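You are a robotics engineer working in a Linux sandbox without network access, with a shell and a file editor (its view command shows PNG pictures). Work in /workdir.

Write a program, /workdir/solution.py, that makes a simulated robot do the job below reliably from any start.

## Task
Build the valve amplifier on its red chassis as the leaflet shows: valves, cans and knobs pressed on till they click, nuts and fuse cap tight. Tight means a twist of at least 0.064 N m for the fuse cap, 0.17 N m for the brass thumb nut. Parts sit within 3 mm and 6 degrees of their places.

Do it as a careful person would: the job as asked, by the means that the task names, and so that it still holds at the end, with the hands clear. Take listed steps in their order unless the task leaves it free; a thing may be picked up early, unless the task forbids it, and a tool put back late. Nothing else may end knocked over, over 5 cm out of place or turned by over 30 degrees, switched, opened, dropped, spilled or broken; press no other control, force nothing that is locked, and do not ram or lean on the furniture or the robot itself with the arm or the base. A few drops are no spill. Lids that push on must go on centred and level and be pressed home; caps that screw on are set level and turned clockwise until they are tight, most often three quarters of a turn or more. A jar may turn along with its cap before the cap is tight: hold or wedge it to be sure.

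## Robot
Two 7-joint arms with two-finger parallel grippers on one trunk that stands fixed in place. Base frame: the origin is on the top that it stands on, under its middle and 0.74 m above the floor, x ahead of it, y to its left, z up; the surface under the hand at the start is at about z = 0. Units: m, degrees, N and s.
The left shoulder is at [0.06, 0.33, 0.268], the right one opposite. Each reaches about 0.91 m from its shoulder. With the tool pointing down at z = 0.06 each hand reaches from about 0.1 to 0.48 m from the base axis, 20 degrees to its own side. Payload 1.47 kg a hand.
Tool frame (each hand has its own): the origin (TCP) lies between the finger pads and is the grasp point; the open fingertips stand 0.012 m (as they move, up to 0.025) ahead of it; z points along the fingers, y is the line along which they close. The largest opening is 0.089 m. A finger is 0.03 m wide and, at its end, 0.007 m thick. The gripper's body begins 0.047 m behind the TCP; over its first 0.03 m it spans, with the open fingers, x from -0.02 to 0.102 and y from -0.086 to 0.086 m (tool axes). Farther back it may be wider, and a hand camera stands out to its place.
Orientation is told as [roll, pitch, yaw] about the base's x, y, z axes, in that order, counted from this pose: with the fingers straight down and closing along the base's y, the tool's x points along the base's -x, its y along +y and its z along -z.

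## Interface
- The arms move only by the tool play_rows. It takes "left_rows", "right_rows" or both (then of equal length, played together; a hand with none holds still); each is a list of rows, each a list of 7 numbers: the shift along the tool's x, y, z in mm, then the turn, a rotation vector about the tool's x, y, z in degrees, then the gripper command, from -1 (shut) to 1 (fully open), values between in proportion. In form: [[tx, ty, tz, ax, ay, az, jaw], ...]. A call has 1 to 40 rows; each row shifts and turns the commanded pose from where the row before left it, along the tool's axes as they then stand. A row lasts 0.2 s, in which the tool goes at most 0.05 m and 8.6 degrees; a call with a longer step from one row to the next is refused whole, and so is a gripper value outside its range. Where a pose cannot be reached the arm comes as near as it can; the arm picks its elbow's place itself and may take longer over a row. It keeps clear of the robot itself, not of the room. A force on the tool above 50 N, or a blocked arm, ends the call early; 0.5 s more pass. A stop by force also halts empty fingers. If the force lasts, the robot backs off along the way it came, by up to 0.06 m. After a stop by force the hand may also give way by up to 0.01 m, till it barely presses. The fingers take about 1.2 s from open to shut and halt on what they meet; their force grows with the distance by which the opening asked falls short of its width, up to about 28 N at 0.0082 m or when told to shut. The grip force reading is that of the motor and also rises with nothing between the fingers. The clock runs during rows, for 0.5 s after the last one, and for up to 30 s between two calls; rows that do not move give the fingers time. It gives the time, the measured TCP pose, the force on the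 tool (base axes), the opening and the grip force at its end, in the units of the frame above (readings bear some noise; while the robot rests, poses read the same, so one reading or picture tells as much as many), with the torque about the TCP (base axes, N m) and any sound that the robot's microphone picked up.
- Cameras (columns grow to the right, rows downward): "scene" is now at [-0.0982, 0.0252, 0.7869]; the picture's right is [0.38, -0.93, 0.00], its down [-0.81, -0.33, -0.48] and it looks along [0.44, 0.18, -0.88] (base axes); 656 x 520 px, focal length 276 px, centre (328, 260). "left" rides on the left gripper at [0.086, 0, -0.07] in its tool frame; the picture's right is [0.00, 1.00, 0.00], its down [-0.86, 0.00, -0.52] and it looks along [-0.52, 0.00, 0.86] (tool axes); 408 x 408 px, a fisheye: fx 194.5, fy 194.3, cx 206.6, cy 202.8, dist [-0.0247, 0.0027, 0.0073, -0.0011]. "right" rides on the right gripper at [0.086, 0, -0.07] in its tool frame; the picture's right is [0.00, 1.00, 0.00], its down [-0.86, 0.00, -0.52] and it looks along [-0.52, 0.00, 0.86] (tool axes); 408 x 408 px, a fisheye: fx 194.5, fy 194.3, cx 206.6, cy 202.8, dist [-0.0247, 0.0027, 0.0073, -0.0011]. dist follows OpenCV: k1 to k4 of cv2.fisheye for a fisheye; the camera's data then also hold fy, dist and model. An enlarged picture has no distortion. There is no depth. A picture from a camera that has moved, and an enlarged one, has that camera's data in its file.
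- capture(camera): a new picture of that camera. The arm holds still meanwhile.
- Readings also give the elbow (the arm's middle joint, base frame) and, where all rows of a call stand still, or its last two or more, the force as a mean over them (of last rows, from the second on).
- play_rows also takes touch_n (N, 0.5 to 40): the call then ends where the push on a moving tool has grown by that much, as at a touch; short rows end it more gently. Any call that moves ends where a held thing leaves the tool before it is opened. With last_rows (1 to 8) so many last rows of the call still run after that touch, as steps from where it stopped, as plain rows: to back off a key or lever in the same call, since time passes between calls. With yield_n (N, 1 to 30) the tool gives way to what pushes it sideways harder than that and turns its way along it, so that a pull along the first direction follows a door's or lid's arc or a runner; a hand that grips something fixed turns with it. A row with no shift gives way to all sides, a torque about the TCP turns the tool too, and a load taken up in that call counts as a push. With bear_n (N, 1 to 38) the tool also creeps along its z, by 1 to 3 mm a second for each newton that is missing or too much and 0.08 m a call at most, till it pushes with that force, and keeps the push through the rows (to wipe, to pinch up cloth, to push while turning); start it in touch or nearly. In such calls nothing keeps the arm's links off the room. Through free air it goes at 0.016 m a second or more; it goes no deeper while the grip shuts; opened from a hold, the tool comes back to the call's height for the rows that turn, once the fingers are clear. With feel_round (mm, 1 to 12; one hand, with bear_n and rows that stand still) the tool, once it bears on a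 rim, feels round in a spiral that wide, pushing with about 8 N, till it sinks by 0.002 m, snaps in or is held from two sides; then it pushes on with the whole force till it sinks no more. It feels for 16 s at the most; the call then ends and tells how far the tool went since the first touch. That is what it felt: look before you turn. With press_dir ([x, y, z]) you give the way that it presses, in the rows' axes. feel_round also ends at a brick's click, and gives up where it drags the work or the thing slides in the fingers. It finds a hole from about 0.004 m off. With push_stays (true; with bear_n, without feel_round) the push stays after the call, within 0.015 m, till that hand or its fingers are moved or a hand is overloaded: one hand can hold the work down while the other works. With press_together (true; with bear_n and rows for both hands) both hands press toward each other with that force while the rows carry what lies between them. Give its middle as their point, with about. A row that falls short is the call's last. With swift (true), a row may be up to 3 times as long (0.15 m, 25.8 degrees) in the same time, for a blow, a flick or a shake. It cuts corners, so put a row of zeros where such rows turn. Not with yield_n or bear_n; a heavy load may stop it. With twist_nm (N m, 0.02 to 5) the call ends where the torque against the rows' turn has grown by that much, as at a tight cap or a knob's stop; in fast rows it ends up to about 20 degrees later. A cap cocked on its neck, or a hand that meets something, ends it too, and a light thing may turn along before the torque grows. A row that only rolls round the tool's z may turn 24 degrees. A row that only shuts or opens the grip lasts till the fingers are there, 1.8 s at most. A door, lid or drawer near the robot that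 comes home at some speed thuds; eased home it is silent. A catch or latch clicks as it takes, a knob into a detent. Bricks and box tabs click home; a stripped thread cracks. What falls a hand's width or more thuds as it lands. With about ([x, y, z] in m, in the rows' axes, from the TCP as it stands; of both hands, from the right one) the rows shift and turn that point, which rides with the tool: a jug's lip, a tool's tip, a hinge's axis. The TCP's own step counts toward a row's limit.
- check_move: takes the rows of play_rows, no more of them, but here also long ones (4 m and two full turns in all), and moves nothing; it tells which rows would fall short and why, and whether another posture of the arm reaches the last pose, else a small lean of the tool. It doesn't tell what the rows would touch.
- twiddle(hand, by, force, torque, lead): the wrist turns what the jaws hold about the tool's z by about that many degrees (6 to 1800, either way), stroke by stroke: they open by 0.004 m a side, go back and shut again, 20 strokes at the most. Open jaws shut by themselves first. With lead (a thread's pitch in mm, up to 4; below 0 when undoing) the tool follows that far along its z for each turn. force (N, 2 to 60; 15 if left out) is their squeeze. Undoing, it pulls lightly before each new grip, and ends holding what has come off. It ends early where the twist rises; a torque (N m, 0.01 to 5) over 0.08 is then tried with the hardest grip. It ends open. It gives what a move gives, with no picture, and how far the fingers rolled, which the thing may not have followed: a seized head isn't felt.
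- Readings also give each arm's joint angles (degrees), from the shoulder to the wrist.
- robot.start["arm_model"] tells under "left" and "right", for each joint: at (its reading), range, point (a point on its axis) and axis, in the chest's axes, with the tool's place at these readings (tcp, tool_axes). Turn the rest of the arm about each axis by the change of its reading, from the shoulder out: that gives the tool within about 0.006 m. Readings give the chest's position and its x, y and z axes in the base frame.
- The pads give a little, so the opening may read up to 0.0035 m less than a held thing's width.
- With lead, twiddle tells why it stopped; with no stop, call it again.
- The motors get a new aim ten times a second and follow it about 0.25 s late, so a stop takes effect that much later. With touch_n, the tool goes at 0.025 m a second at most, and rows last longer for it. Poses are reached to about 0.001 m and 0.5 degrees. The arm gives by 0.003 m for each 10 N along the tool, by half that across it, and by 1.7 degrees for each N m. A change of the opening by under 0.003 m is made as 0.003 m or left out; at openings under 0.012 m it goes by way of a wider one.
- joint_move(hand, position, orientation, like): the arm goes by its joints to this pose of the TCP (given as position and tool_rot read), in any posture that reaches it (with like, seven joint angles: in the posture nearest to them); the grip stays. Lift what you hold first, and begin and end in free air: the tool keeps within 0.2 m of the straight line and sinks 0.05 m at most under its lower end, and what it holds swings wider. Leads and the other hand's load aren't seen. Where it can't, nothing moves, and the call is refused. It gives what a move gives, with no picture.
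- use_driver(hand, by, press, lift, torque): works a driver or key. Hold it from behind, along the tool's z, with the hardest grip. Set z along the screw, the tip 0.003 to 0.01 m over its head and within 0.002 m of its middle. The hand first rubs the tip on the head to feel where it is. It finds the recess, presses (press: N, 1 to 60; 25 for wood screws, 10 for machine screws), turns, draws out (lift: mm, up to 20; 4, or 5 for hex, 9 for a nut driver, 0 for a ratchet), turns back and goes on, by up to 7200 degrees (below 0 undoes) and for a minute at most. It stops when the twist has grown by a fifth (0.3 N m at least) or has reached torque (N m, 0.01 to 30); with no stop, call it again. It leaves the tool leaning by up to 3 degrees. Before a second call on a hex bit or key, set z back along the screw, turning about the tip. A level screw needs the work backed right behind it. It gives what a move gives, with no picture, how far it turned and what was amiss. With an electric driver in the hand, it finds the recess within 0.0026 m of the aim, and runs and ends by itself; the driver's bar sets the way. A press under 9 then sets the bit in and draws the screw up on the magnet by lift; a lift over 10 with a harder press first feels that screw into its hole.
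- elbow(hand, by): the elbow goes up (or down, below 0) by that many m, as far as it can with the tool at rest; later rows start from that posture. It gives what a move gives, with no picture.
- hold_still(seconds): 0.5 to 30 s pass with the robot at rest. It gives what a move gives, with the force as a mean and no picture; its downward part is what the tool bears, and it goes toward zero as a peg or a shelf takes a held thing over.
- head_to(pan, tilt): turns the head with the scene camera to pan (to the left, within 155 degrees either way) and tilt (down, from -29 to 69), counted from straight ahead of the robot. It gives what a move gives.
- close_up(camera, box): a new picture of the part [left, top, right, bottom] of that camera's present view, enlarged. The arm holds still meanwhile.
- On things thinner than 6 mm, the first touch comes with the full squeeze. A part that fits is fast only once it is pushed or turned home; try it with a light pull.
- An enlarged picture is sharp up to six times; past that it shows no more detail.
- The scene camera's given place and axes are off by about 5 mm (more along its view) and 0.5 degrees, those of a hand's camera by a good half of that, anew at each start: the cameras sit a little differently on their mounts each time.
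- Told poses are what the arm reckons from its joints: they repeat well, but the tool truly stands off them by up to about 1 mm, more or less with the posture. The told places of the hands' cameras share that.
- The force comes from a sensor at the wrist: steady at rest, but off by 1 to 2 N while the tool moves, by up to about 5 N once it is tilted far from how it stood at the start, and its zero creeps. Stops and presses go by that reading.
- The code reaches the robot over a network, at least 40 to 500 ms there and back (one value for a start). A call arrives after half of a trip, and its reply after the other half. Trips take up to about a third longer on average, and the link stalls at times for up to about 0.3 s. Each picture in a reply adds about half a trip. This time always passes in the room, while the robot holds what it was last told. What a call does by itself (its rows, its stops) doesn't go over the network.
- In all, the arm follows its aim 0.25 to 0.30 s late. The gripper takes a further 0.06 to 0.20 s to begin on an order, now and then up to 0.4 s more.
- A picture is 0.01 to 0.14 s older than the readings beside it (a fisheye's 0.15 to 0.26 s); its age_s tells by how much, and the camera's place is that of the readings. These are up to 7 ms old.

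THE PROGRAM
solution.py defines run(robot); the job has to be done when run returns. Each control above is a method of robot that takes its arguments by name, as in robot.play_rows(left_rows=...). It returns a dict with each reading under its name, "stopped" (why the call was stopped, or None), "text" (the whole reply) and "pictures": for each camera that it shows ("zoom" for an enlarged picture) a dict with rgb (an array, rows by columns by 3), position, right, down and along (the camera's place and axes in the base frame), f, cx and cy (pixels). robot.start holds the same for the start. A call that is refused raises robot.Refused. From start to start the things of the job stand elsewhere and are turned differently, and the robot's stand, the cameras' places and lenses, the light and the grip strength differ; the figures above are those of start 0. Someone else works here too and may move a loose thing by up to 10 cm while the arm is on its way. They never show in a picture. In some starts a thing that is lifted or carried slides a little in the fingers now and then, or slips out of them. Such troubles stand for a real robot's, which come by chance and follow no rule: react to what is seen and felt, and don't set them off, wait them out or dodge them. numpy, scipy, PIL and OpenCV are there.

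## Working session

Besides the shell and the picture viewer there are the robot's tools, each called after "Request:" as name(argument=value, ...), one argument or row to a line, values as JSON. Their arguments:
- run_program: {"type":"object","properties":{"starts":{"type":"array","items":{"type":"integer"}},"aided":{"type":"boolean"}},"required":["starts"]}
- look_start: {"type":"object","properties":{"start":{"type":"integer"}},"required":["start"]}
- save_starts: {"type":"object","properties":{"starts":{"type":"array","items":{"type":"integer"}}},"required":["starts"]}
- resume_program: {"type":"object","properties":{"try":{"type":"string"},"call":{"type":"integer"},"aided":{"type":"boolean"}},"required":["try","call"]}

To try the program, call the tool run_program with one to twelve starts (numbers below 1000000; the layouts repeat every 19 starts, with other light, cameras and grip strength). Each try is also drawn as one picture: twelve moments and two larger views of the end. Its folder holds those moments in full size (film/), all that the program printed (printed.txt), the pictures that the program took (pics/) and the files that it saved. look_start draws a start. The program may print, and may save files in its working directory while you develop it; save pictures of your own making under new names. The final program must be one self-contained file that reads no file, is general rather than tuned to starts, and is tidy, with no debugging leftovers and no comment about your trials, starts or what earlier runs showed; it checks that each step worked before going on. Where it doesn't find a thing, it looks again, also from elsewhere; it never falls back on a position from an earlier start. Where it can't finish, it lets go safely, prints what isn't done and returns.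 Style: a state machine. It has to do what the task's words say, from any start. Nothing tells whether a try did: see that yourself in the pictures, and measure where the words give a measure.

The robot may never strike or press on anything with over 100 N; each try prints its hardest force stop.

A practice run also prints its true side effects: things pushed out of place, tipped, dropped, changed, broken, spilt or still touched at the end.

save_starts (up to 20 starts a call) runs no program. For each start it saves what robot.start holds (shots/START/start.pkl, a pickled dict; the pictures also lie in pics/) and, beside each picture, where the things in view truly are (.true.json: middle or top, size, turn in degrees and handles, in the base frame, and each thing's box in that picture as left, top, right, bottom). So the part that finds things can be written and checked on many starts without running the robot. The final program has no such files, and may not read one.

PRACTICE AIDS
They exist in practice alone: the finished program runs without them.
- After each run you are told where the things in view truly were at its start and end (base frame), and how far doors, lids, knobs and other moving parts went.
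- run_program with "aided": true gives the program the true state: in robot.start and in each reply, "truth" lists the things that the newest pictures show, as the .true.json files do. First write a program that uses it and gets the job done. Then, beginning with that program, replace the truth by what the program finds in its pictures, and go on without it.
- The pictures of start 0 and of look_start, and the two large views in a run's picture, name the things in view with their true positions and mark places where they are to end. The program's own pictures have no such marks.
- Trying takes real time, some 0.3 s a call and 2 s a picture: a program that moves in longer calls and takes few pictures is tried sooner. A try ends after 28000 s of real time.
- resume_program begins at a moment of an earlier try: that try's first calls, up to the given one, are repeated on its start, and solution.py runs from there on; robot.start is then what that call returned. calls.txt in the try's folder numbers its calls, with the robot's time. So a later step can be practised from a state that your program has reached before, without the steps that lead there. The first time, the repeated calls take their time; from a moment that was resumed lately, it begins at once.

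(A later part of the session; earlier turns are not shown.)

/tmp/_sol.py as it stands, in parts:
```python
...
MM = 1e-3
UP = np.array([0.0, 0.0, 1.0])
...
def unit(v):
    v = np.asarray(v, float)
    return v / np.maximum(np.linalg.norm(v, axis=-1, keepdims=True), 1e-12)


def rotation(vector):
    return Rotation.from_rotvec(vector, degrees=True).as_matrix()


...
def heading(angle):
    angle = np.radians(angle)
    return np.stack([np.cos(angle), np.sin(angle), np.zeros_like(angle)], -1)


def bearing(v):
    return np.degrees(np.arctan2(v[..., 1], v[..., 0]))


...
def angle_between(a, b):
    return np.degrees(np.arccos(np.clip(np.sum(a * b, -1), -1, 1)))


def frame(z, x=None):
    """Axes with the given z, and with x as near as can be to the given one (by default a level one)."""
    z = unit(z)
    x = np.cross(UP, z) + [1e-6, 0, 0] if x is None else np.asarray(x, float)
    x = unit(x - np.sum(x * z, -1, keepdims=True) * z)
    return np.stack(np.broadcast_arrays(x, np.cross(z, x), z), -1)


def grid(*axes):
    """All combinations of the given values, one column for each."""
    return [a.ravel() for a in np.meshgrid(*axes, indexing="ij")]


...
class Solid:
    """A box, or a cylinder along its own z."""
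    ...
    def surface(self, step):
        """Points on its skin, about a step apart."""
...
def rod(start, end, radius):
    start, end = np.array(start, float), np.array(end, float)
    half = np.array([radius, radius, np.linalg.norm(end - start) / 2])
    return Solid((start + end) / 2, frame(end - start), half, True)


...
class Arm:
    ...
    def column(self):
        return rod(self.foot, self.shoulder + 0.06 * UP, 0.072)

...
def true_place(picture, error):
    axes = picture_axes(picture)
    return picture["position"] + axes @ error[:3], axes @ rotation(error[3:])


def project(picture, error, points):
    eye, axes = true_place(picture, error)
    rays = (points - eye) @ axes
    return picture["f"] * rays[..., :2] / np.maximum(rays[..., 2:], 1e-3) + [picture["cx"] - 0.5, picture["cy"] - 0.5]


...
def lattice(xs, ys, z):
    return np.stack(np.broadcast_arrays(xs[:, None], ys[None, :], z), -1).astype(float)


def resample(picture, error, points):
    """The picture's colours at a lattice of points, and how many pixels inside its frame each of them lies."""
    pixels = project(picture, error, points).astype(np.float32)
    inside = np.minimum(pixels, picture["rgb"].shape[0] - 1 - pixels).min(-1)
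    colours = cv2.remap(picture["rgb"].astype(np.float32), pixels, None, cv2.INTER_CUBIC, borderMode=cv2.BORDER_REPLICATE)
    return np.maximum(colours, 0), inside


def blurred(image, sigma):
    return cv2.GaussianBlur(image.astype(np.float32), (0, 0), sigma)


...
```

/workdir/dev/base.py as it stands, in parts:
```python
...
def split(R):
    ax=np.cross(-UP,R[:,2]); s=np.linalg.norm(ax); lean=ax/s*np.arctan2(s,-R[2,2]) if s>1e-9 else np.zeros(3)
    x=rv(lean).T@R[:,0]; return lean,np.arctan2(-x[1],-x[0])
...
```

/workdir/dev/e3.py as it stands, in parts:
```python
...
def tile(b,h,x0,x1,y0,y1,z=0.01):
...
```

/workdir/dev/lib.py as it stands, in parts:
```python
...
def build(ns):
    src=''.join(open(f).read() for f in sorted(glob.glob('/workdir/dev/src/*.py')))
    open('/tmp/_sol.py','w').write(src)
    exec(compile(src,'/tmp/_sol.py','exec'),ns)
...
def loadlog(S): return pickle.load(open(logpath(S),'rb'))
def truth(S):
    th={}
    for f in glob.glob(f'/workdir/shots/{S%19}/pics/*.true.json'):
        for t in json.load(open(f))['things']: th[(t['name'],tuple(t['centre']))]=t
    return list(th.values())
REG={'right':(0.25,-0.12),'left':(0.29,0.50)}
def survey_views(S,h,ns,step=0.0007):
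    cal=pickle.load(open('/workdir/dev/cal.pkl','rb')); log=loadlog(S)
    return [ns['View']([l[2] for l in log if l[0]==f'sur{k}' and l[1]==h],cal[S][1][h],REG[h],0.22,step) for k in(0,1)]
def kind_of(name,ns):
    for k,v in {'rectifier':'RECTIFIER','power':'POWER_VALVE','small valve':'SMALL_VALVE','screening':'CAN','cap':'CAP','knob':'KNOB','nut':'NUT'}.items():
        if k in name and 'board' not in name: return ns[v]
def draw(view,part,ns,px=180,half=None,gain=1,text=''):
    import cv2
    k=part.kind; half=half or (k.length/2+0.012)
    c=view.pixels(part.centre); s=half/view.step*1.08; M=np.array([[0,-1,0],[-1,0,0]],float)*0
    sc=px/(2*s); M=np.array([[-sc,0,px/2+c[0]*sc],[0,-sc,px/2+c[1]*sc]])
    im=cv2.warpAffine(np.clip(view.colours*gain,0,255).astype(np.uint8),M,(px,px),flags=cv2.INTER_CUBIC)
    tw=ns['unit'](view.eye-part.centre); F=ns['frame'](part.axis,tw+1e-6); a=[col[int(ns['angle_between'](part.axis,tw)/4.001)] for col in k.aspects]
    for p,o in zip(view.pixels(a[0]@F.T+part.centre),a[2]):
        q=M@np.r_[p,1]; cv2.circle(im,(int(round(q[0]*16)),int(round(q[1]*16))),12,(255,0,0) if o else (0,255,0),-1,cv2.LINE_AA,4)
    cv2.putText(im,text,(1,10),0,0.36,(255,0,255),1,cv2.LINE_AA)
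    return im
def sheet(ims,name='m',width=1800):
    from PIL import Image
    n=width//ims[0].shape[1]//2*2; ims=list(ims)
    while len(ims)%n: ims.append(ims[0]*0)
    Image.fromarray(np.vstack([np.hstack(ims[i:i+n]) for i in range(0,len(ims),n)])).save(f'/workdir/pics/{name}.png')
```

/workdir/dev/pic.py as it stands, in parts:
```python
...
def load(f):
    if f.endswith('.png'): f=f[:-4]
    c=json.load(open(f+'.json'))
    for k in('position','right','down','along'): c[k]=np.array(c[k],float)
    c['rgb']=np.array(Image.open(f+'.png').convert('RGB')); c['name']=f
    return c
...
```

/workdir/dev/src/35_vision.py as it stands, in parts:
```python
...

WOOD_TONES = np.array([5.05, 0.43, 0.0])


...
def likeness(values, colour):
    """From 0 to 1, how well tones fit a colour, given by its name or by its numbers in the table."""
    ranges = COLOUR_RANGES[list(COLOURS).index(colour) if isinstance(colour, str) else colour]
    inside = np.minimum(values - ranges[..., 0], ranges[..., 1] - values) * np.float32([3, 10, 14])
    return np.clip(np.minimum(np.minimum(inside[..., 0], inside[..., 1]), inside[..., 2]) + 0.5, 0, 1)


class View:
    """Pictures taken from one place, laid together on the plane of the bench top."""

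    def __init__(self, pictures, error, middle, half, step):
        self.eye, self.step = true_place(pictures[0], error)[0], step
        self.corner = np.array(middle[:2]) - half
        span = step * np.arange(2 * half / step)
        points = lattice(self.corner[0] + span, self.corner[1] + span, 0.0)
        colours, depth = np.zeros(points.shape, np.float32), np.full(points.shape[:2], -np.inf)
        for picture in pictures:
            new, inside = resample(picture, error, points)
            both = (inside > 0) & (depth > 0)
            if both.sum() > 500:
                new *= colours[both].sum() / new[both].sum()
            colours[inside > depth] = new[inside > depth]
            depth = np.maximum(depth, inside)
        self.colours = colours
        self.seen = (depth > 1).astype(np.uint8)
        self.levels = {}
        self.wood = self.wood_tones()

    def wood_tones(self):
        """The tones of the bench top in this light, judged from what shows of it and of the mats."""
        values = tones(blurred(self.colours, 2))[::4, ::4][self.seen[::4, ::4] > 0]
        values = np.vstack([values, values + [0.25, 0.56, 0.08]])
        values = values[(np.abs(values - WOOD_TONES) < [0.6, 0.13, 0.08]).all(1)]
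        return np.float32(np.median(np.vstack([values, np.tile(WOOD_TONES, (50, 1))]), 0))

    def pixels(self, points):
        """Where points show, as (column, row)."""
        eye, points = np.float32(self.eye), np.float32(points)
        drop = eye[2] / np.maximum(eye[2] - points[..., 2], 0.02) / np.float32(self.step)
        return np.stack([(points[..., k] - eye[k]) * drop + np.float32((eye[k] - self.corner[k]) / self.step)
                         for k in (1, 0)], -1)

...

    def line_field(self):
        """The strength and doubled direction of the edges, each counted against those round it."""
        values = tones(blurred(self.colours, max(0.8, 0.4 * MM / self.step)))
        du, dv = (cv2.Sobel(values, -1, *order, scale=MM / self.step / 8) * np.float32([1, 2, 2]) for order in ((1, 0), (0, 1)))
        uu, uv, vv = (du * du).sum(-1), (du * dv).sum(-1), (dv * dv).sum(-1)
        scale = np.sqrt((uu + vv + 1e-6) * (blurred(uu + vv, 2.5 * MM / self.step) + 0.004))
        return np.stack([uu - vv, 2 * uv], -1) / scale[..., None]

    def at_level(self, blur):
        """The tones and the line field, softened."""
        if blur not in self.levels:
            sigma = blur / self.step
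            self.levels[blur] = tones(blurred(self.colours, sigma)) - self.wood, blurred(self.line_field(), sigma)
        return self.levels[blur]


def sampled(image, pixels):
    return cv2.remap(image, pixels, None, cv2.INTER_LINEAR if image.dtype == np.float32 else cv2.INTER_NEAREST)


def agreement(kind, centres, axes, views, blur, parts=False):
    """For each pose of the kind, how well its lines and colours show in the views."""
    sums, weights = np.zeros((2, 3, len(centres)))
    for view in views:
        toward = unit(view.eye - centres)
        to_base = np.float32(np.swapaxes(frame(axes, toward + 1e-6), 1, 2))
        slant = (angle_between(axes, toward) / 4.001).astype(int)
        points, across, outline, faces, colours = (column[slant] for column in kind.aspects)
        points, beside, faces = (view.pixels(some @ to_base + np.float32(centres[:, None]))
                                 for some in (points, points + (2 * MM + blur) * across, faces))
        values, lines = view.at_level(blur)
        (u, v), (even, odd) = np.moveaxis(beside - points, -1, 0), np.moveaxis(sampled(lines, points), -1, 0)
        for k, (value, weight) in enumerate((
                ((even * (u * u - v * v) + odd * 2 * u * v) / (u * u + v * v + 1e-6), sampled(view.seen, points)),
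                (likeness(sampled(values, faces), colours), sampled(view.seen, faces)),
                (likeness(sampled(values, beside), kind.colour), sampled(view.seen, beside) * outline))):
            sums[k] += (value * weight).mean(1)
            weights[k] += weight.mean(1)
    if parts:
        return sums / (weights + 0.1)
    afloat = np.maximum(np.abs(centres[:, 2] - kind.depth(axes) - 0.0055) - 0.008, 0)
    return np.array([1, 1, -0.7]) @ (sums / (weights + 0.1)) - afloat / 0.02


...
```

View /workdir/pics/m.png

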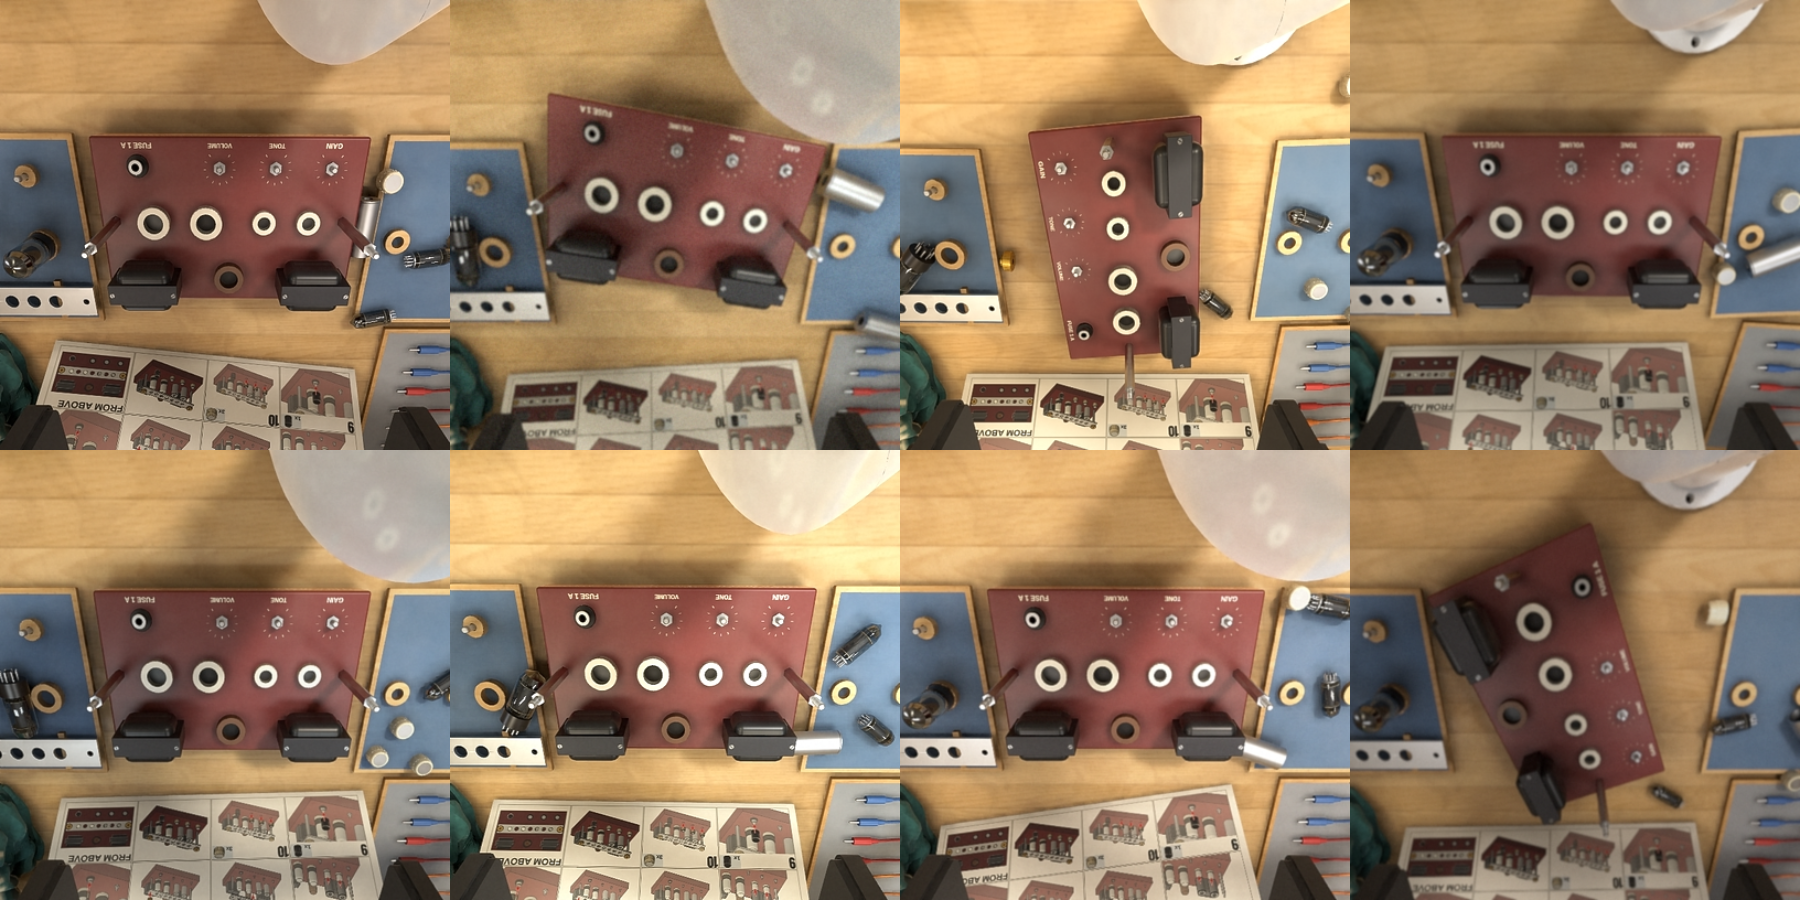

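```bash
cd /workdir/dev/src; cat > 30_parts.py <<'E'
# ---------------------------------------------------------------------------------------------- the parts

# ranges of brightness, yellowness and redness (see tones), counted from those of the wooden bench top
COLOURS = {"wood": ((-0.9, 9), (-0.15, 0.17), (-0.16, 0.09)), "mat": ((-1.6, 0.2), (-9, -0.46), (-0.3, 0.03)),
           "green": ((-9, 9), (-9, 0.0), (-9, -0.33)), "dark": ((-9, -0.58), (-0.54, 0.7), (-0.3, 0.14)),
           "steel": ((-0.62, 9), (-0.47, -0.15), (-0.1, 0.1)), "cream": ((-0.35, 9), (-0.38, -0.1), (-0.12, 0.04)),
           "brown": ((-1.3, 9), (-0.3, 9), (0.1, 0.33)), "brass": ((-9, 9), (0.14, 9), (-9, -0.07))}
COLOUR_RANGES = np.array(list(COLOURS.values()), np.float32)
BOARD = 0.009   # the height of the boards that the parts are laid out on


def spread_over(weights, count):
    """Indices of that many samples, spread evenly by weight."""
    return np.searchsorted(np.cumsum(weights), (np.arange(count) + 0.5) / count * np.sum(weights))


@dataclass(frozen=True, eq=False)
class Round:
    """A kind of round part. Its profile runs from the middle of its foot to the middle of its top, each corner as
    (radius in mm, height in mm, colour of the face that ends there, whether the corner shows as a line)."""
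    name: str
    colour: str
    profile: tuple
    rests: tuple   # the tilts at which it may come to rest
    sure: float    # the agreement with the pictures from which it counts as found

    @cached_property
    def corners(self):
        corners = np.array([(0, 0)] + [corner[:2] for corner in self.profile]) * MM
        return corners - [0, corners[:, 1].max() / 2]

    @cached_property
    def radius(self):
        return self.corners[:, 0].max()

    @cached_property
    def length(self):
        return 2 * self.corners[:, 1].max()

    def radius_at(self, z):
        return np.interp(z, self.corners[:, 1] + 1e-7 * np.arange(len(self.corners)), self.corners[:, 0], -1, -1)

    def depth(self, axis):
        """How far it reaches below its centre with its axis so."""
        level, rise = np.hypot(axis[..., :1], axis[..., 1:2]), axis[..., 2:]
        return (self.corners[:, 0] * level - self.corners[:, 1] * rise).max(-1)

    def solids(self, centre, axis):
        return [rod(centre + low * axis, centre + high * axis, max(a, b))
                for (a, low), (b, high) in itertools.pairwise(self.corners) if high - low > MM]

    def struck(self, points, direction):
        """Whether rays from the points pass through it."""
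        path = points[:, None] + np.arange(0.5 * MM, self.length + self.radius, 0.7 * MM)[:, None] * direction
        return (np.hypot(path[..., 0], path[..., 1]) < self.radius_at(path[..., 2]) - 0.25 * MM).any(1)

    def aspect(self, slant):
        """Even samples of the lines and faces that show to an eye in the x-z plane, at the slant from the axis:
        points on the lines, the ways across them, which of them are outline, points on faces, their colours."""
        eye = rotation([0, slant, 0]) @ UP
        ring = heading(np.arange(1.0, 360, 2))
        steps = np.diff(self.corners, axis=0)
        normals = [n * ring - m * UP for m, n in unit(steps)]
        lines, faces = [], []
        for k, (_, _, colour, sharp) in enumerate(self.profile):
            radius, z = np.linspace(*self.corners[k:k + 2], 2 * int(np.linalg.norm(steps[k]) / MM) + 3)[1::2].T
            length = np.linalg.norm(steps[k]) / len(z)
            points = radius[:, None, None] * ring + z[:, None, None] * UP
            facing = normals[k] @ eye
            if colour:
                area = radius[:, None] * length * np.maximum(facing, 0)
                faces.append(np.c_[area.ravel(), points.reshape(-1, 3), np.full(area.size, list(COLOURS).index(colour))])
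            for j in np.flatnonzero((facing * np.roll(facing, 1) < 0)):
                tangent = unit(steps[k, 0] * ring[j] + steps[k, 1] * UP) * length
                lines.append(np.c_[points[:, j], np.tile([*tangent, *normals[k][j]], (len(z), 1))])
            if k + 1 < len(steps):
                beyond, (radius, z) = normals[k + 1] @ eye, self.corners[k + 1]
                shows = (facing * beyond < 0) | (bool(sharp) & (np.maximum(facing, beyond) > 0))
                lines.append(np.c_[radius * ring + z * UP, np.cross(UP, ring) * radius * np.radians(2),
                                   normals[k] + normals[k + 1]][shows])
        points, tangents, outward = np.split(np.vstack(lines), 3, 1)
        across = np.cross(tangents, eye)
        chosen = spread_over(np.linalg.norm(across, axis=1) * ~self.struck(points, eye), 72)
        points, across = points[chosen], unit(across[chosen] * np.sum(across * outward, 1)[chosen, None])
        outline = ~self.struck(points + MM * across - self.radius * eye, eye) & ~self.struck(points + MM * across, -eye)
        faces = np.vstack(faces)
        faces = faces[spread_over(faces[:, 0], 401)]
        faces = faces[spread_over(~self.struck(faces[:, 1:4], eye), 48)]
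        return np.float32(points), np.float32(across), outline, np.float32(faces[:, 1:4]), faces[:, 4].astype(int)

    @cached_property
    def aspects(self):
        return [np.array(column) for column in zip(*(self.aspect(slant) for slant in np.arange(2, 181, 4)))]

    def showing(self, axes, toward):
        """For each pose, its own axes and its aspect to an eye in the given direction."""
        slant = (angle_between(axes, toward) / 4.001).astype(int)
        return frame(axes, toward + 1e-6), [column[slant] for column in self.aspects]


@dataclass(frozen=True, eq=False)
class Plate:
    """A kind of flat thing, with its axis along its x. All in mm, and counted from its centre."""
    name: str
    colour: str
    size: tuple
    rim: float          # the width of its wooden rim
    holes: tuple = ()   # x, y, radius
    stands: tuple = ()  # x, y, radius, top
    blocks: tuple = ()  # x, y, length, width, top
    sure: float = 0.8

    @property
    def length(self):
        return self.size[0] * MM

    @property
    def radius(self):
        return self.size[1] * MM / 2

    def depth(self, axis):
        return self.size[2] * MM / 2 + self.length / 2 * np.abs(axis[..., 2])

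    def axes(self, axis):
        return frame(UP - axis * axis[..., 2:], axis)

    def solids(self, centre, axis):
        axes = self.axes(axis)
        return ([Solid(centre, axes, np.array(self.size) * MM / 2)]
                + [rod(centre + axes @ [x, y, 0] * MM, centre + axes @ [x, y, top] * MM, radius * MM)
                   for x, y, radius, top in self.stands]
                + [Solid(centre + axes @ [x, y, top / 2] * MM, axes, np.array([*size, top]) * MM / 2)
                   for x, y, *size, top in self.blocks])

    @cached_property
    def aspect(self):
        half = np.array(self.size) / 2 - [self.rim, self.rim, 0]
        sides, ring = heading(np.arange(4) * 90.0), heading(np.arange(0, 360, 30.0))
        lines = [[*((side + along * np.cross(UP, side) + UP) * half), *side, 1] for side in sides
                 for along in np.linspace(-0.9, 0.9, int(np.abs(np.cross(UP, side)) @ half / 5) + 4)]
        lines += [[*(radius * way + [x, y, top]), *way, 0] for way in ring
                  for x, y, radius, top in self.stands + tuple((*hole, half[2]) for hole in self.holes)]
        faces = [[x * half[0], y * half[1], half[2], list(COLOURS).index(self.colour)]
                 for x in np.linspace(-0.95, 0.95, 12) for y in (-0.8, -0.6, 0.6, 0.8)]
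        faces += [[*(0.8 * radius * way + [x, y, top]), list(COLOURS).index("wood")]
                  for x, y, radius, top in self.stands for way in ring]
        lines, faces = np.float32(lines), np.float32(faces)
        return lines[:, :3] * MM, lines[:, 3:6], lines[:, 6] > 0, faces[:, :3] * MM, faces[:, 3].astype(int)

    def showing(self, axes, toward):
        return self.axes(axes), self.aspect


def valve(name, base, radius, mica, shoulder, length):
    """A valve with a base that is 1.2 mm wider all round than its glass."""
    return Round(name, "dark", ((9.5, 0, "steel", 0), (9.5, 11.5, "steel", 0), (radius, 11.5, base, 1), (radius, 28.5, base, 1),
                                (radius - 1.2, 28.5, base, 0), (radius - 1.2, mica, "dark", 0),
                                (radius - 1.2, shoulder, "dark", 0), (radius - 4, shoulder + 7, "dark", 0),
                                (0, length, "dark", 0)), (90, 0), 0.8)


RECTIFIER = valve("rectifier", "brown", 14.7, 54.5, 57, 71)
POWER_VALVE = valve("power valve", "dark", 15.6, 67, 70, 83)
SMALL_VALVE = Round("small valve", "dark", ((6, 0, "steel", 0), (6, 7, "steel", 0), (10.3, 7, "dark", 1), (10.3, 44, "dark", 0),
                                            (7.5, 50, "dark", 0), (0, 56, "dark", 0)), (90, 0), 0.9)
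CAN = Round("screening can", "steel", ((12.5, 0, None, 1), (14.2, 0, None, 1), (14.2, 63, "steel", 1), (5.5, 63, None, 1),
                                       (0, 63, None, 0)), (90, 0, 180), 1.1)
CAP = Round("fuse cap", "dark", ((7, 0, "dark", 1), (11, 0, "dark", 1), (11, 12, "dark", 0), (11.5, 12.5, "dark", 0),
                                 (11.5, 32, "dark", 1), (0, 32, "dark", 0)), (90, 0, 180), 1.3)
KNOB = Round("knob", "cream", ((3.3, 0, "dark", 1), (11.5, 0, "cream", 1), (11.5, 12, "cream", 0), (10.3, 19, "cream", 1),
                               (8.3, 19, "cream", 1), (0, 19, "steel", 0)), (0, 30, 90, 180), 1.2)
NUT = Round("thumb nut", "brass", ((3, 0, "dark", 1), (6, 0, "brass", 1), (6, 4, "brass", 0), (12, 4, "brass", 1),
                                   (12, 14, "brass", 1), (3, 14, "brass", 1), (0, 14, "dark", 0)), (0, 25, 50, 90, 180), 1.2)
FUSE = Round("fuse", "steel", ((3.1, 0, "steel", 1), (3.1, 6, "steel", 1), (3.1, 26, None, 1), (3.1, 32, "steel", 1),
                               (0, 32, "steel", 0)), (90, 0), 0.8)
GUARD = Plate("valve guard", "steel", (260, 38, 6), 0,
              holes=(*((27 * k, 0, 7.9) for k in range(-3, 4)), (-118, 0, 3.5), (118, 0, 3.5)))
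VALVE_BOARD = Plate("valve board", "mat", (208, 253, 9), 5, blocks=((75, -84, 50, 8, 12.5), (75, 84, 50, 8, 12.5)),
                    stands=((-70, 80, 11, 17.5), (5, 80, 17.3, 17.5), (5, 0, 17.3, 17.5), (5, -80, 17.3, 17.5)))
CAN_BOARD = Plate("can board", "mat", (208, 198, 9), 5, stands=((0, 0, 13.7, 16.5), (0, -75, 13.7, 16.5)))


@dataclass(eq=False)
class Part:
    kind: Round | Plate
    centre: np.ndarray
    axis: np.ndarray   # from its foot to its top
    score: float = 0.0

    def solids(self):
        return self.kind.solids(self.centre, self.axis)

    def skin(self, step=0.005):
        return np.vstack([solid.surface(step) for solid in self.solids()])

    def distance(self, points):
        return np.min([solid.distance(points) for solid in self.solids()], 0)
E
python - <<'E'
import re
s=open('35_vision.py').read()
a=s.index('class View:'); b=s.index('    def wood_tones')
s=s[:a]+'''class View:
    """Pictures taken from one place, laid together on a square of a plane (by default a level one)."""

    def __init__(self, pictures, error, middle, half, step, axes=np.eye(3)):
        self.eye, self.step, self.axes = true_place(pictures[0], error)[0], step, axes
        self.corner = middle - axes @ [half, half, 0]
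        span = step * np.arange(2 * half / step)
        points = lattice(span, span, 0.0) @ axes.T + self.corner
        colours, depth = np.zeros(points.shape, np.float32), np.full(points.shape[:2], -np.inf)
        for picture in pictures:
            new, inside = resample(picture, error, points)
            both = (inside > 0) & (depth > 0)
            if both.sum() > 500:
                new *= colours[both].sum() / new[both].sum()
            colours[inside > depth] = new[inside > depth]
            depth = np.maximum(depth, inside)
        self.colours = colours
        self.seen = (depth > 1).astype(np.uint8)
        self.levels = {}

    @cached_property
'''+s[b:].replace('def wood_tones','def wood')
a=s.index('        eye, points = np.float32(self.eye)'); b=s.index('    def line_field')
s=s[:a]+'''        eye = np.float32((self.eye - self.corner) @ self.axes / self.step)
        rays = (np.float32(points) - np.float32(self.eye)) @ np.float32(self.axes)
        scale = eye[2] / np.maximum(-rays[..., 2], np.float32(0.005))
        return np.stack([rays[..., k] * scale + eye[k] for k in (1, 0)], -1)

    def hide(self, points):
        """Marks what lies behind the hull of the points as not seen."""
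        points = points[(self.eye - points) @ self.axes[:, 2] > 0.005]
        if len(points):
            cv2.fillConvexPoly(self.seen, cv2.convexHull(np.clip(self.pixels(points), -2e4, 2e4).astype(np.int32)), 0)

    def shows(self, colour, points, blur):
        """How well the colour fits at each of a lattice of points; nought where they are not seen."""
        pixels = self.pixels(points)
        return likeness(sampled(self.at_level(blur)[0], pixels), colour) * sampled(self.seen, pixels)

'''+s[b:]
a=s.index('def agreement')
s=s[:a]+'''def agreement(kind, centres, axes, views, blur):
    """For each pose of the kind, how well its lines and colours show in the views."""
    sums, weights = np.zeros((2, 3, len(centres)))
    for view in views:
        own, (points, across, outline, faces, colours) = kind.showing(axes, unit(view.eye - centres))
        points, beside, faces = (view.pixels(some @ np.float32(np.swapaxes(own, 1, 2)) + np.float32(centres[:, None]))
                                 for some in (points, points + (2 * MM + blur) * across, faces))
        values, lines = view.at_level(blur)
        (u, v), (even, odd) = np.moveaxis(beside - points, -1, 0), np.moveaxis(sampled(lines, points), -1, 0)
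        for k, (value, weight) in enumerate((
                ((even * (u * u - v * v) + odd * 2 * u * v) / (u * u + v * v + 1e-6), sampled(view.seen, points)),
                (likeness(sampled(values, faces), colours), sampled(view.seen, faces)),
                (likeness(sampled(values, beside), kind.colour), sampled(view.seen, beside) * outline))):
            sums[k] += (value * weight).mean(1)
            weights[k] += weight.mean(1)
    return np.array([1, 1, -0.7]) @ (sums / (weights + 0.1))


def resting(kind, centres, axes, views, blur):
    """The agreement, less a toll on poses that float above the bench or sink into it."""
    afloat = np.maximum(np.abs(centres[:, 2] - kind.depth(axes) - 0.007) - 0.0095, 0)
    return agreement(kind, centres, axes, views, blur) - afloat / 0.02


def refine(kind, centres, axes, views, blur, rounds, measure=resting):
    """Moves each pose uphill by trying others round it."""
    for k in range(rounds):
        size = 1.3 * blur * 0.5 ** (k / rounds)
        shifts, turns = (np.concatenate([some, -some], 1) for some in RANDOM.normal(0, size, (2, len(centres), 24, 3)))
        tried_centres = centres[:, None] + shifts * [1, 1, 1.5]
        tried_axes = unit(axes[:, None] + turns * 2.5 / kind.length)
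        scores = measure(kind, tried_centres.reshape(-1, 3), tried_axes.reshape(-1, 3), views, blur).reshape(-1, 48)
        weights = np.maximum(np.argsort(np.argsort(scores), 1) - 41, 0)[..., None] / 21
        centres, axes = (tried_centres * weights).sum(1), unit((tried_axes * weights).sum(1))
    return centres, axes, measure(kind, centres, axes, views, blur)


def distinct(centres, axes, scores, count, apart):
    """The best poses, no two of them alike."""
    scores, chosen = scores.copy(), []
    while len(chosen) < count and np.isfinite(scores.max()):
        chosen.append(best := scores.argmax())
        near = np.linalg.norm(centres - centres[best], axis=1) < apart
        scores[near & (axes @ axes[best] > 0.85)] = -np.inf
        scores[near] -= 0.1
    return centres[chosen], axes[chosen]


def square(middle, half, step, z):
    span = np.arange(-half, half, step)
    return lattice(middle[0] + span, middle[1] + span, z)


def round_guesses(kind, views, middle, half):
    """Poses of the kind strewn over the places where its colour stands out."""
    spots = square(middle, half, 0.002, 0.018)
    shows = (sum(view.shows(kind.colour, spots, 2 * MM) for view in views)
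             / np.maximum(sum(sampled(view.seen, view.pixels(spots)) for view in views), 1))
    weight = np.clip(blurred(shows, 2) - np.maximum(blurred(shows, 12), 0.2), 0, 0.3) + 1e-6
    count = int(np.clip(100 * weight.sum(), 3000, 20000))
    centres = spots.reshape(-1, 3)[spread_over(weight.ravel(), count)] + RANDOM.normal(0, 2 * MM, (count, 3))
    tilts = np.radians(RANDOM.choice([*kind.rests, kind.rests[0]], count))[:, None]
    axes = heading(RANDOM.uniform(0, 360, count)) * np.sin(tilts) + UP * np.cos(tilts)
    centres[:, 2] = kind.depth(axes) + RANDOM.choice([0, BOARD], count)
    return centres, axes


def plate_guesses(kind, views, middle, half):
    """Level poses of the kind at which a rectangle of its size is best filled with its colour."""
    step, z = 0.004, kind.size[2] * MM / 2 + (kind is GUARD) * 0.015
    spots = square(middle, half, step, z)
    shows = np.mean([view.shows(kind.colour, spots, 2 * MM) for view in views], 0).astype(np.float32)
    offsets, poses = square([0, 0], 45.5 * step, step, 0), []
    for axis in heading(np.arange(0, 180, 2.0)):
        outside = Part(kind, np.zeros(3), axis).solids()[0].distance(offsets) + kind.rim * MM
        inside, border = outside < 0, (outside > 0.003) & (outside < 0.015)
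        match = cv2.filter2D(shows, -1, inside / inside.sum() - border / border.sum(), anchor=(45, 45))
        poses += [(spots.reshape(-1, 3)[match.argmax()], way * axis) for way in (1, -1)]
    return map(np.array, zip(*poses))


def candidates(kind, views, middle, half):
    """The likeliest poses of the kind in a square of the bench."""
    centres, axes = (round_guesses if isinstance(kind, Round) else plate_guesses)(kind, views, middle, half)
    scores = np.concatenate([resting(kind, centres[k:k + 1000], axes[k:k + 1000], views, 2 * MM)
                             for k in range(0, len(centres), 1000)])
    count = 30 if isinstance(kind, Round) else 4
    centres, axes = distinct(centres, axes, scores, count, 0.012)
    centres, axes = distinct(*refine(kind, centres, axes, views, 2 * MM, 6), count // 3 + 1, 0.008)
    both_ways = np.vstack([centres, centres]), np.vstack([axes, -axes])
    centres, axes = distinct(*refine(kind, *both_ways, views, MM, 10), count // 3 + 2, 0.005)
    return [Part(kind, *found) for found in zip(*refine(kind, centres, axes, views, 0.5 * MM, 8))]


def find_leaflet(view):
    """The leaflet as a solid that leans back from its foot, a 42 cm line between wood and paper; or None."""
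    along, depth = grid(np.linspace(-0.205, 0.205, 28), [0.004, 0.01])
    ends, back = grid([-1, 1], [0.004, 0.008, 0.012, 0.016])
    paper = np.r_[np.c_[depth, along], np.c_[back, 0.204 * ends]] @ np.eye(2, 3)
    wood = np.r_[np.c_[-depth, along], np.c_[back, 0.218 * ends]] @ np.eye(2, 3)
    x, y = grid(np.arange(0.36, 0.62, 0.003), np.arange(0.05, 0.35, 0.006))
    feet, best = np.c_[x, y, 0 * x], (0.35, None, None)
    for yaw in np.arange(-20, 21.0):
        inner, outer = (feet[:, None] + some @ rotation(yaw * UP).T for some in (paper, wood))
        scores = (view.shows("wood", outer, MM) + view.shows("cream", inner, MM) - view.shows("wood", inner, MM)).mean(1) / 2
        best = max(best, (scores.max(), feet[scores.argmax()], yaw), key=lambda option: option[0])
    if best[1] is None:
        return None
    axes = rotation(best[2] * UP) @ rotation([0, 24, 0])
    return Solid(best[1] + axes @ [0.05, 0, 0.14], axes, np.array([0.05, 0.215, 0.165]))
'''
s=s.replace("WOOD_TONES = np.array([5.05, 0.43, 0.0])","WOOD_TONES = np.array([5.05, 0.43, 0.0])\nRANDOM = np.random.default_rng(0)")
open('35_vision.py','w').write(s)
E
cd ..; python - <<'E'
s=open('lib.py').read()
s=s.replace("cal[S][1][h],REG[h],0.22,step)","cal[S][1][h],np.r_[REG[h],0],0.22,step)")
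s=s.replace("'nut':'NUT'}","'nut':'NUT','guard':'GUARD','fuse':'FUSE'}")
s=s.replace("""F=ns['frame'](part.axis,tw+1e-6); a=[col[int(ns['angle_between'](part.axis,tw)/4.001)] for col in k.aspects]""","""F,a=k.showing(part.axis[None],tw[None]); F=F[0]; a=[c[0] for c in a] if hasattr(k,'profile') else a""")
open('lib.py','w').write(s)
E
cat > w2.py <<'E'
from lib import *
build(globals()); G=globals()
cal=pickle.load(open('cal.pkl','rb'))
np.set_printoptions(precision=3,suppress=True,linewidth=200)
ims=[];out={}
for S in range(100,119):
    log=loadlog(S); pic=log[0][2]; t0=time.time()
    v=View([pic],cal[S][1]['right'],np.array([.4,.2,0]),0.3,0.001)
    L=find_leaflet(v); t1=time.time(); s=f'{S} {t1-t0:.1f}s '
    im=np.ascontiguousarray(pic['rgb'])
    if L is not None:
        c=[L.centre+L.axes@[-.05,y,z] for y,z in((-.21,-.14),(.21,-.14),(.21,.15),(-.21,.15))]
        cv2.polylines(im,[project(pic,cal[S][1]['right'],np.array(c)).astype(np.int32)],True,(0,0,255)); s+=str(((c[0]+c[1])/2)[:2])
    ims.append(cv2.resize(im,(300,300))[150:]); out[S]=[L and (L.centre,L.axes,L.half)]
    for h,ks in(('right',(VALVE_BOARD,GUARD,CAN_BOARD)),('left',(CAN_BOARD,VALVE_BOARD,GUARD))):
        V=survey_views(S,h,G)
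        for k in ks:
            t0=time.time(); p=max(candidates(k,V,REG[h],.22),key=lambda p:p.score)
            good=(h=='right')!=(k is CAN_BOARD)
            s+=f' | {k.name[:7]} {p.score:.2f}'+(f' {(p.centre*1e3).round(1)} {bearing(p.axis):.1f} {np.degrees(p.axis[2]):.1f}' if good else '')
            if k is GUARD and good: s+=str([t['centre'] for t in truth(S) if 'guard' in t['name']])
    print(s,f'{time.time()-t0:.1f}',flush=True)
sheet(ims)
E
python w2.py
```

```text
100 1.3s [0.465 0.2  ] | valve b 0.60 [  37.6 -338.7    5.7] -121.1 1.7 | valve g 2.32 [374.9 -71.9  19. ] 89.8 0.2[[0.375, -0.07, 0.02]] | can boa 0.29 | can boa 0.55 [ 76.2 266.3   9.9] 129.9 0.7 | valve b 0.71 | valve g 0.61 0.3
101 1.3s [0.483 0.188] | valve b 0.60 [  43.4 -339.2    6.6] -120.5 1.0 | valve g 2.10 [376.2 -69.8  18.3] 90.1 0.2[[0.375, -0.07, 0.02]] | can boa 0.42 | can boa 0.54 [ 67.2 283.6   3.6] 105.0 -0.6 | valve b 0.60 | valve g 0.64 0.3
102 1.2s [0.501 0.2  ] | valve b 0.59 [  40.4 -339.     5.2] -121.3 1.3 | valve g 2.09 [380.4 -69.1  20.6] -90.5 0.3[[0.381, -0.07, 0.02]] | can boa 0.29 | can boa 0.53 [ 68.6 282.2   5.5] 106.3 1.0 | valve b 0.63 | valve g 0.61 0.3
103 1.2s [0.486 0.17 ] | valve b 0.58 [  40.3 -340.8    4.2] -120.1 0.9 | valve g 2.21 [375.2 -70.1  19.9] -90.0 -0.3[[0.375, -0.07, 0.02]] | can boa 0.27 | can boa 0.52 [ 73.6 282.1  11.9] 108.4 -1.5 | valve b 0.69 | valve g 0.64 0.3
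104 1.1s [0.45  0.164] | valve b 0.57 [  39.9 -338.7    6.3] -121.1 1.9 | valve g 2.09 [375.6 -70.   16.9] 89.9 0.3[[0.375, -0.07, 0.02]] | can boa 0.27 | can boa 0.56 [ 78.4 268.6  12.5] 130.6 1.4 | valve b 0.70 | valve g 0.64 0.3
105 1.2s [0.477 0.164] | valve b 0.58 [  40.9 -342.3    5.4] -119.4 1.6 | valve g 2.26 [376.  -70.4  20.3] 89.8 0.4[[0.375, -0.07, 0.02]] | can boa 0.30 | can boa 0.57 [ 71.  266.3   4.9] 126.4 1.4 | valve b 0.69 | valve g 0.71 0.3
106 1.4s [0.447 0.2  ] | valve b 0.58 [  38.7 -339.     4.9] -121.1 1.2 | valve g 2.30 [373.9 -69.2  20.7] 90.1 0.6[[0.375, -0.07, 0.02]] | can boa 0.30 | can boa 0.57 [ 76.  265.6  11.3] 128.0 2.3 | valve b 0.73 | valve g 0.66 0.3
107 1.3s [0.462 0.176] | valve b 0.59 [  39.4 -339.8    6. ] -120.5 2.1 | valve g 2.26 [375.2 -71.5  18.8] -90.1 -0.4[[0.375, -0.07, 0.02]] | can boa 0.30 | can boa 0.55 [ 78.7 266.8  10.9] 131.1 0.5 | valve b 0.59 | valve g 0.62 0.3
108 1.4s [0.489 0.2  ] | valve b 0.59 [  40.6 -339.4    5. ] -120.3 1.3 | valve g 2.33 [375.  -70.9  19.5] 90.1 0.3[[0.375, -0.07, 0.02]] | can boa 0.30 | can boa 0.52 [ 69.8 280.9   6.5] 106.8 -1.0 | valve b 0.66 | valve g 0.63 0.3
109 1.4s [0.465 0.164] | valve b 0.59 [  37.8 -335.4    8.7] -122.2 1.6 | valve g 2.30 [373.2 -71.9  20.1] 89.8 0.2[[0.375, -0.07, 0.02]] | can boa 0.32 | can boa 0.56 [ 76.6 268.5   8.2] 130.4 1.7 | valve b 0.64 | valve g 0.61 0.3
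110 1.3s [0.492 0.17 ] | valve b 0.59 [  42.8 -338.2    8.1] -120.2 2.4 | valve g 2.29 [375.5 -69.   18.8] -89.8 -0.2[[0.375, -0.07, 0.02]] | can boa 0.28 | can boa 0.56 [ 76.4 263.9   5.1] 129.8 1.3 | valve b 0.68 | valve g 0.61 0.3
111 1.3s [0.486 0.164] | valve b 0.59 [  39.1 -339.     5.6] -120.2 1.5 | valve g 2.32 [373.6 -70.8  19.4] -89.9 -0.2[[0.375, -0.07, 0.02]] | can boa 0.31 | can boa 0.54 [ 80.5 266.1  14.3] 132.8 -0.8 | valve b 0.60 | valve g 0.62 0.3
112 1.2s [0.489 0.188] | valve b 0.59 [  41.  -339.5    5. ] -120.9 1.6 | valve g 2.26 [376.  -71.3  19.9] -89.9 -0.3[[0.375, -0.07, 0.02]] | can boa 0.30 | can boa 0.50 [ 60.6 291.    4.5] 89.5 -1.1 | valve b 0.53 | valve g 0.80 0.3
113 1.2s [0.489 0.17 ] | valve b 0.58 [  40.2 -338.3    8.3] -121.5 3.2 | valve g 2.27 [375.4 -69.9  19.8] 90.0 0.2[[0.375, -0.07, 0.02]] | can boa 0.31 | can boa 0.48 [ 68.1 284.    9.7] 105.5 -0.3 | valve b 0.51 | valve g 0.61 0.3
114 1.2s [0.501 0.182] | valve b 0.58 [  40.8 -338.9    7.1] -120.1 2.3 | valve g 2.19 [374.4 -69.8  20.2] -89.9 -0.3[[0.375, -0.07, 0.02]] | can boa 0.29 | can boa 0.55 [ 78.  264.1   7.2] 131.2 0.3 | valve b 0.68 | valve g 0.65 0.3
115 1.1s [0.471 0.158] | valve b 0.58 [  42.8 -335.9   11. ] -121.2 2.3 | valve g 2.15 [377.1 -80.6  19.5] 90.9 0.0[[0.376, -0.081, 0.02]] | can boa 0.28 | can boa 0.56 [ 81.8 263.1   7.2] 132.7 1.3 | valve b 0.70 | valve g 0.60 0.3
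116 1.3s [0.48  0.182] | valve b 0.59 [  38.6 -338.4    7.2] -121.6 2.7 | valve g 2.29 [373.2 -70.2  20.9] -89.9 -0.4[[0.375, -0.07, 0.02]] | can boa 0.27 | can boa 0.54 [ 73.4 268.8  14.3] 128.5 -0.9 | valve b 0.65 | valve g 0.61 0.3
117 1.3s [0.483 0.2  ] | valve b 0.58 [  40.3 -340.2    4. ] -120.6 1.0 | valve g 2.31 [375.3 -69.6  19.1] 90.0 0.3[[0.375, -0.07, 0.02]] | can boa 0.28 | can boa 0.55 [ 78.6 268.   10.7] 130.5 1.8 | valve b 0.62 | valve g 0.63 0.4
118 1.4s [0.483 0.182] | valve b 0.59 [  39.7 -339.2    5.1] -121.0 1.4 | valve g 2.21 [374.3 -69.   20.1] 90.0 0.4[[0.375, -0.07, 0.02]] | can boa 0.30 | can boa 0.61 [ 86.9 258.9   8.1] 131.8 2.4 | valve b 0.62 | valve g 0.83 0.3/tmp/_sol.py:877: RuntimeWarning: invalid value encountered in divide
  match = cv2.filter2D(shows, -1, inside / inside.sum() - border / border.sum(), anchor=(45, 45))
```

View /workdir/pics/m.png

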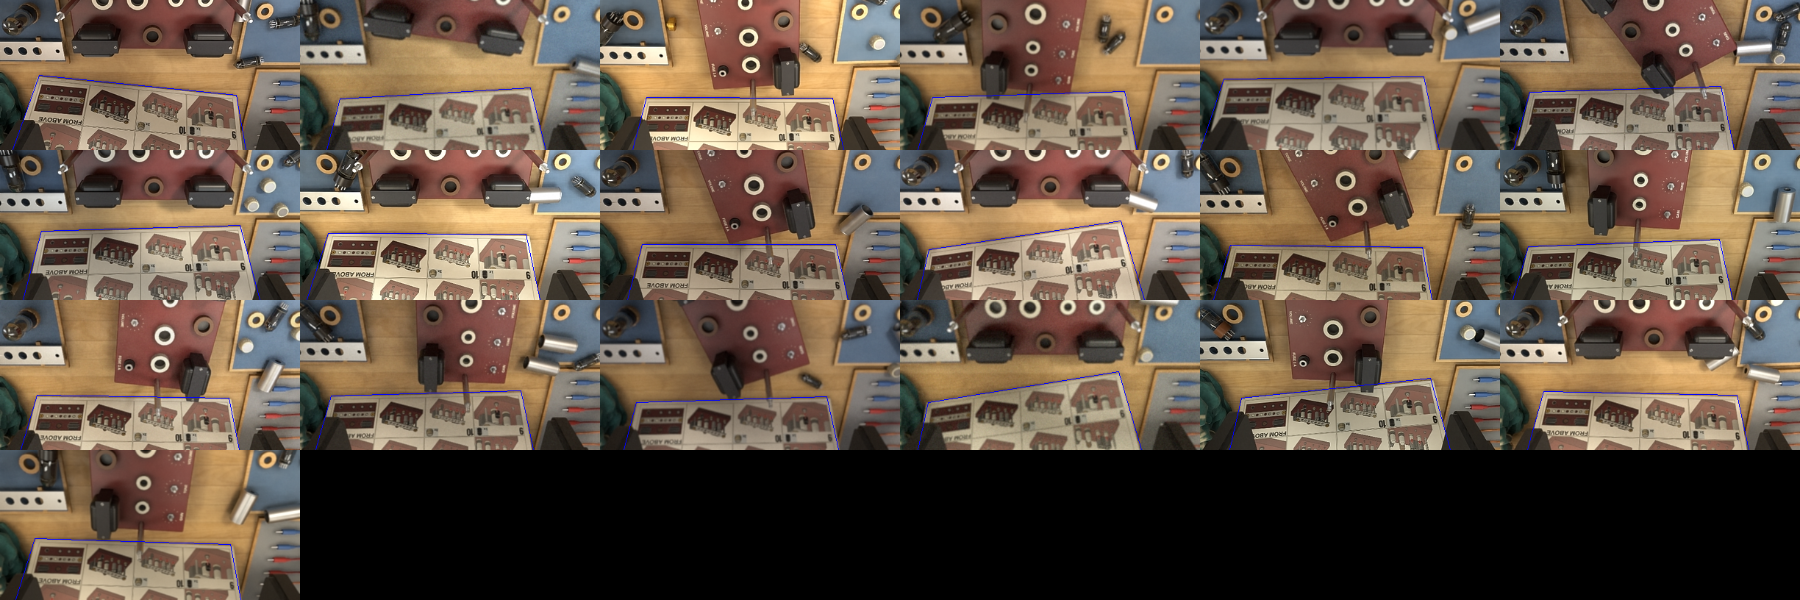

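```bash
cd /workdir/dev; python - <<'E'
s=open('src/35_vision.py').read()
s=s.replace("""        outside = Part(kind, np.zeros(3), axis).solids()[0].distance(offsets) + kind.rim * MM
""","""        outside = (np.abs(offsets @ kind.axes(axis)) - np.array(kind.size) * MM / 2)[..., :2].max(-1) + kind.rim * MM
""")
open('src/35_vision.py','w').write(s)
E
cat > w3.py <<'E'
from lib import *
build(globals()); G=globals()
ims=[]
for S in(0,3,7,12):
    st=pickle.load(open(f'/workdir/shots/{S}/start.pkl','rb')); pic=st['pictures']['scene']
    P=lattice(0.72-np.arange(450)*.001,0.75-np.arange(450)*.001,0.009)
    px=project(pic,np.zeros(6),P).astype(np.float32); im=cv2.remap(pic['rgb'],px,None,cv2.INTER_CUBIC)
    for k in range(0,450,50): im[k+20,:10]=im[:10,k]=(255,0,0)
    ims.append(im)
cal=pickle.load(open('cal.pkl','rb'))
for S in(100,104,107,113):
    log=loadlog(S)
    for k in(1,):
        v=View([l[2] for l in log if l[0]==f'sur{k}' and l[1]=='left'],cal[S][1]['left'],np.array([.45,.5,0]),0.3,0.001)
        im=np.clip(sampled(v.colours,v.pixels(P))*sampled(v.seen,v.pixels(P))[...,None],0,255).astype(np.uint8)
        for k in range(0,450,50): im[k+20,:10]=im[:10,k]=(255,0,0)
        ims.append(im)
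sheet(ims)
E
python w3.py
```

```text
(no output)
```

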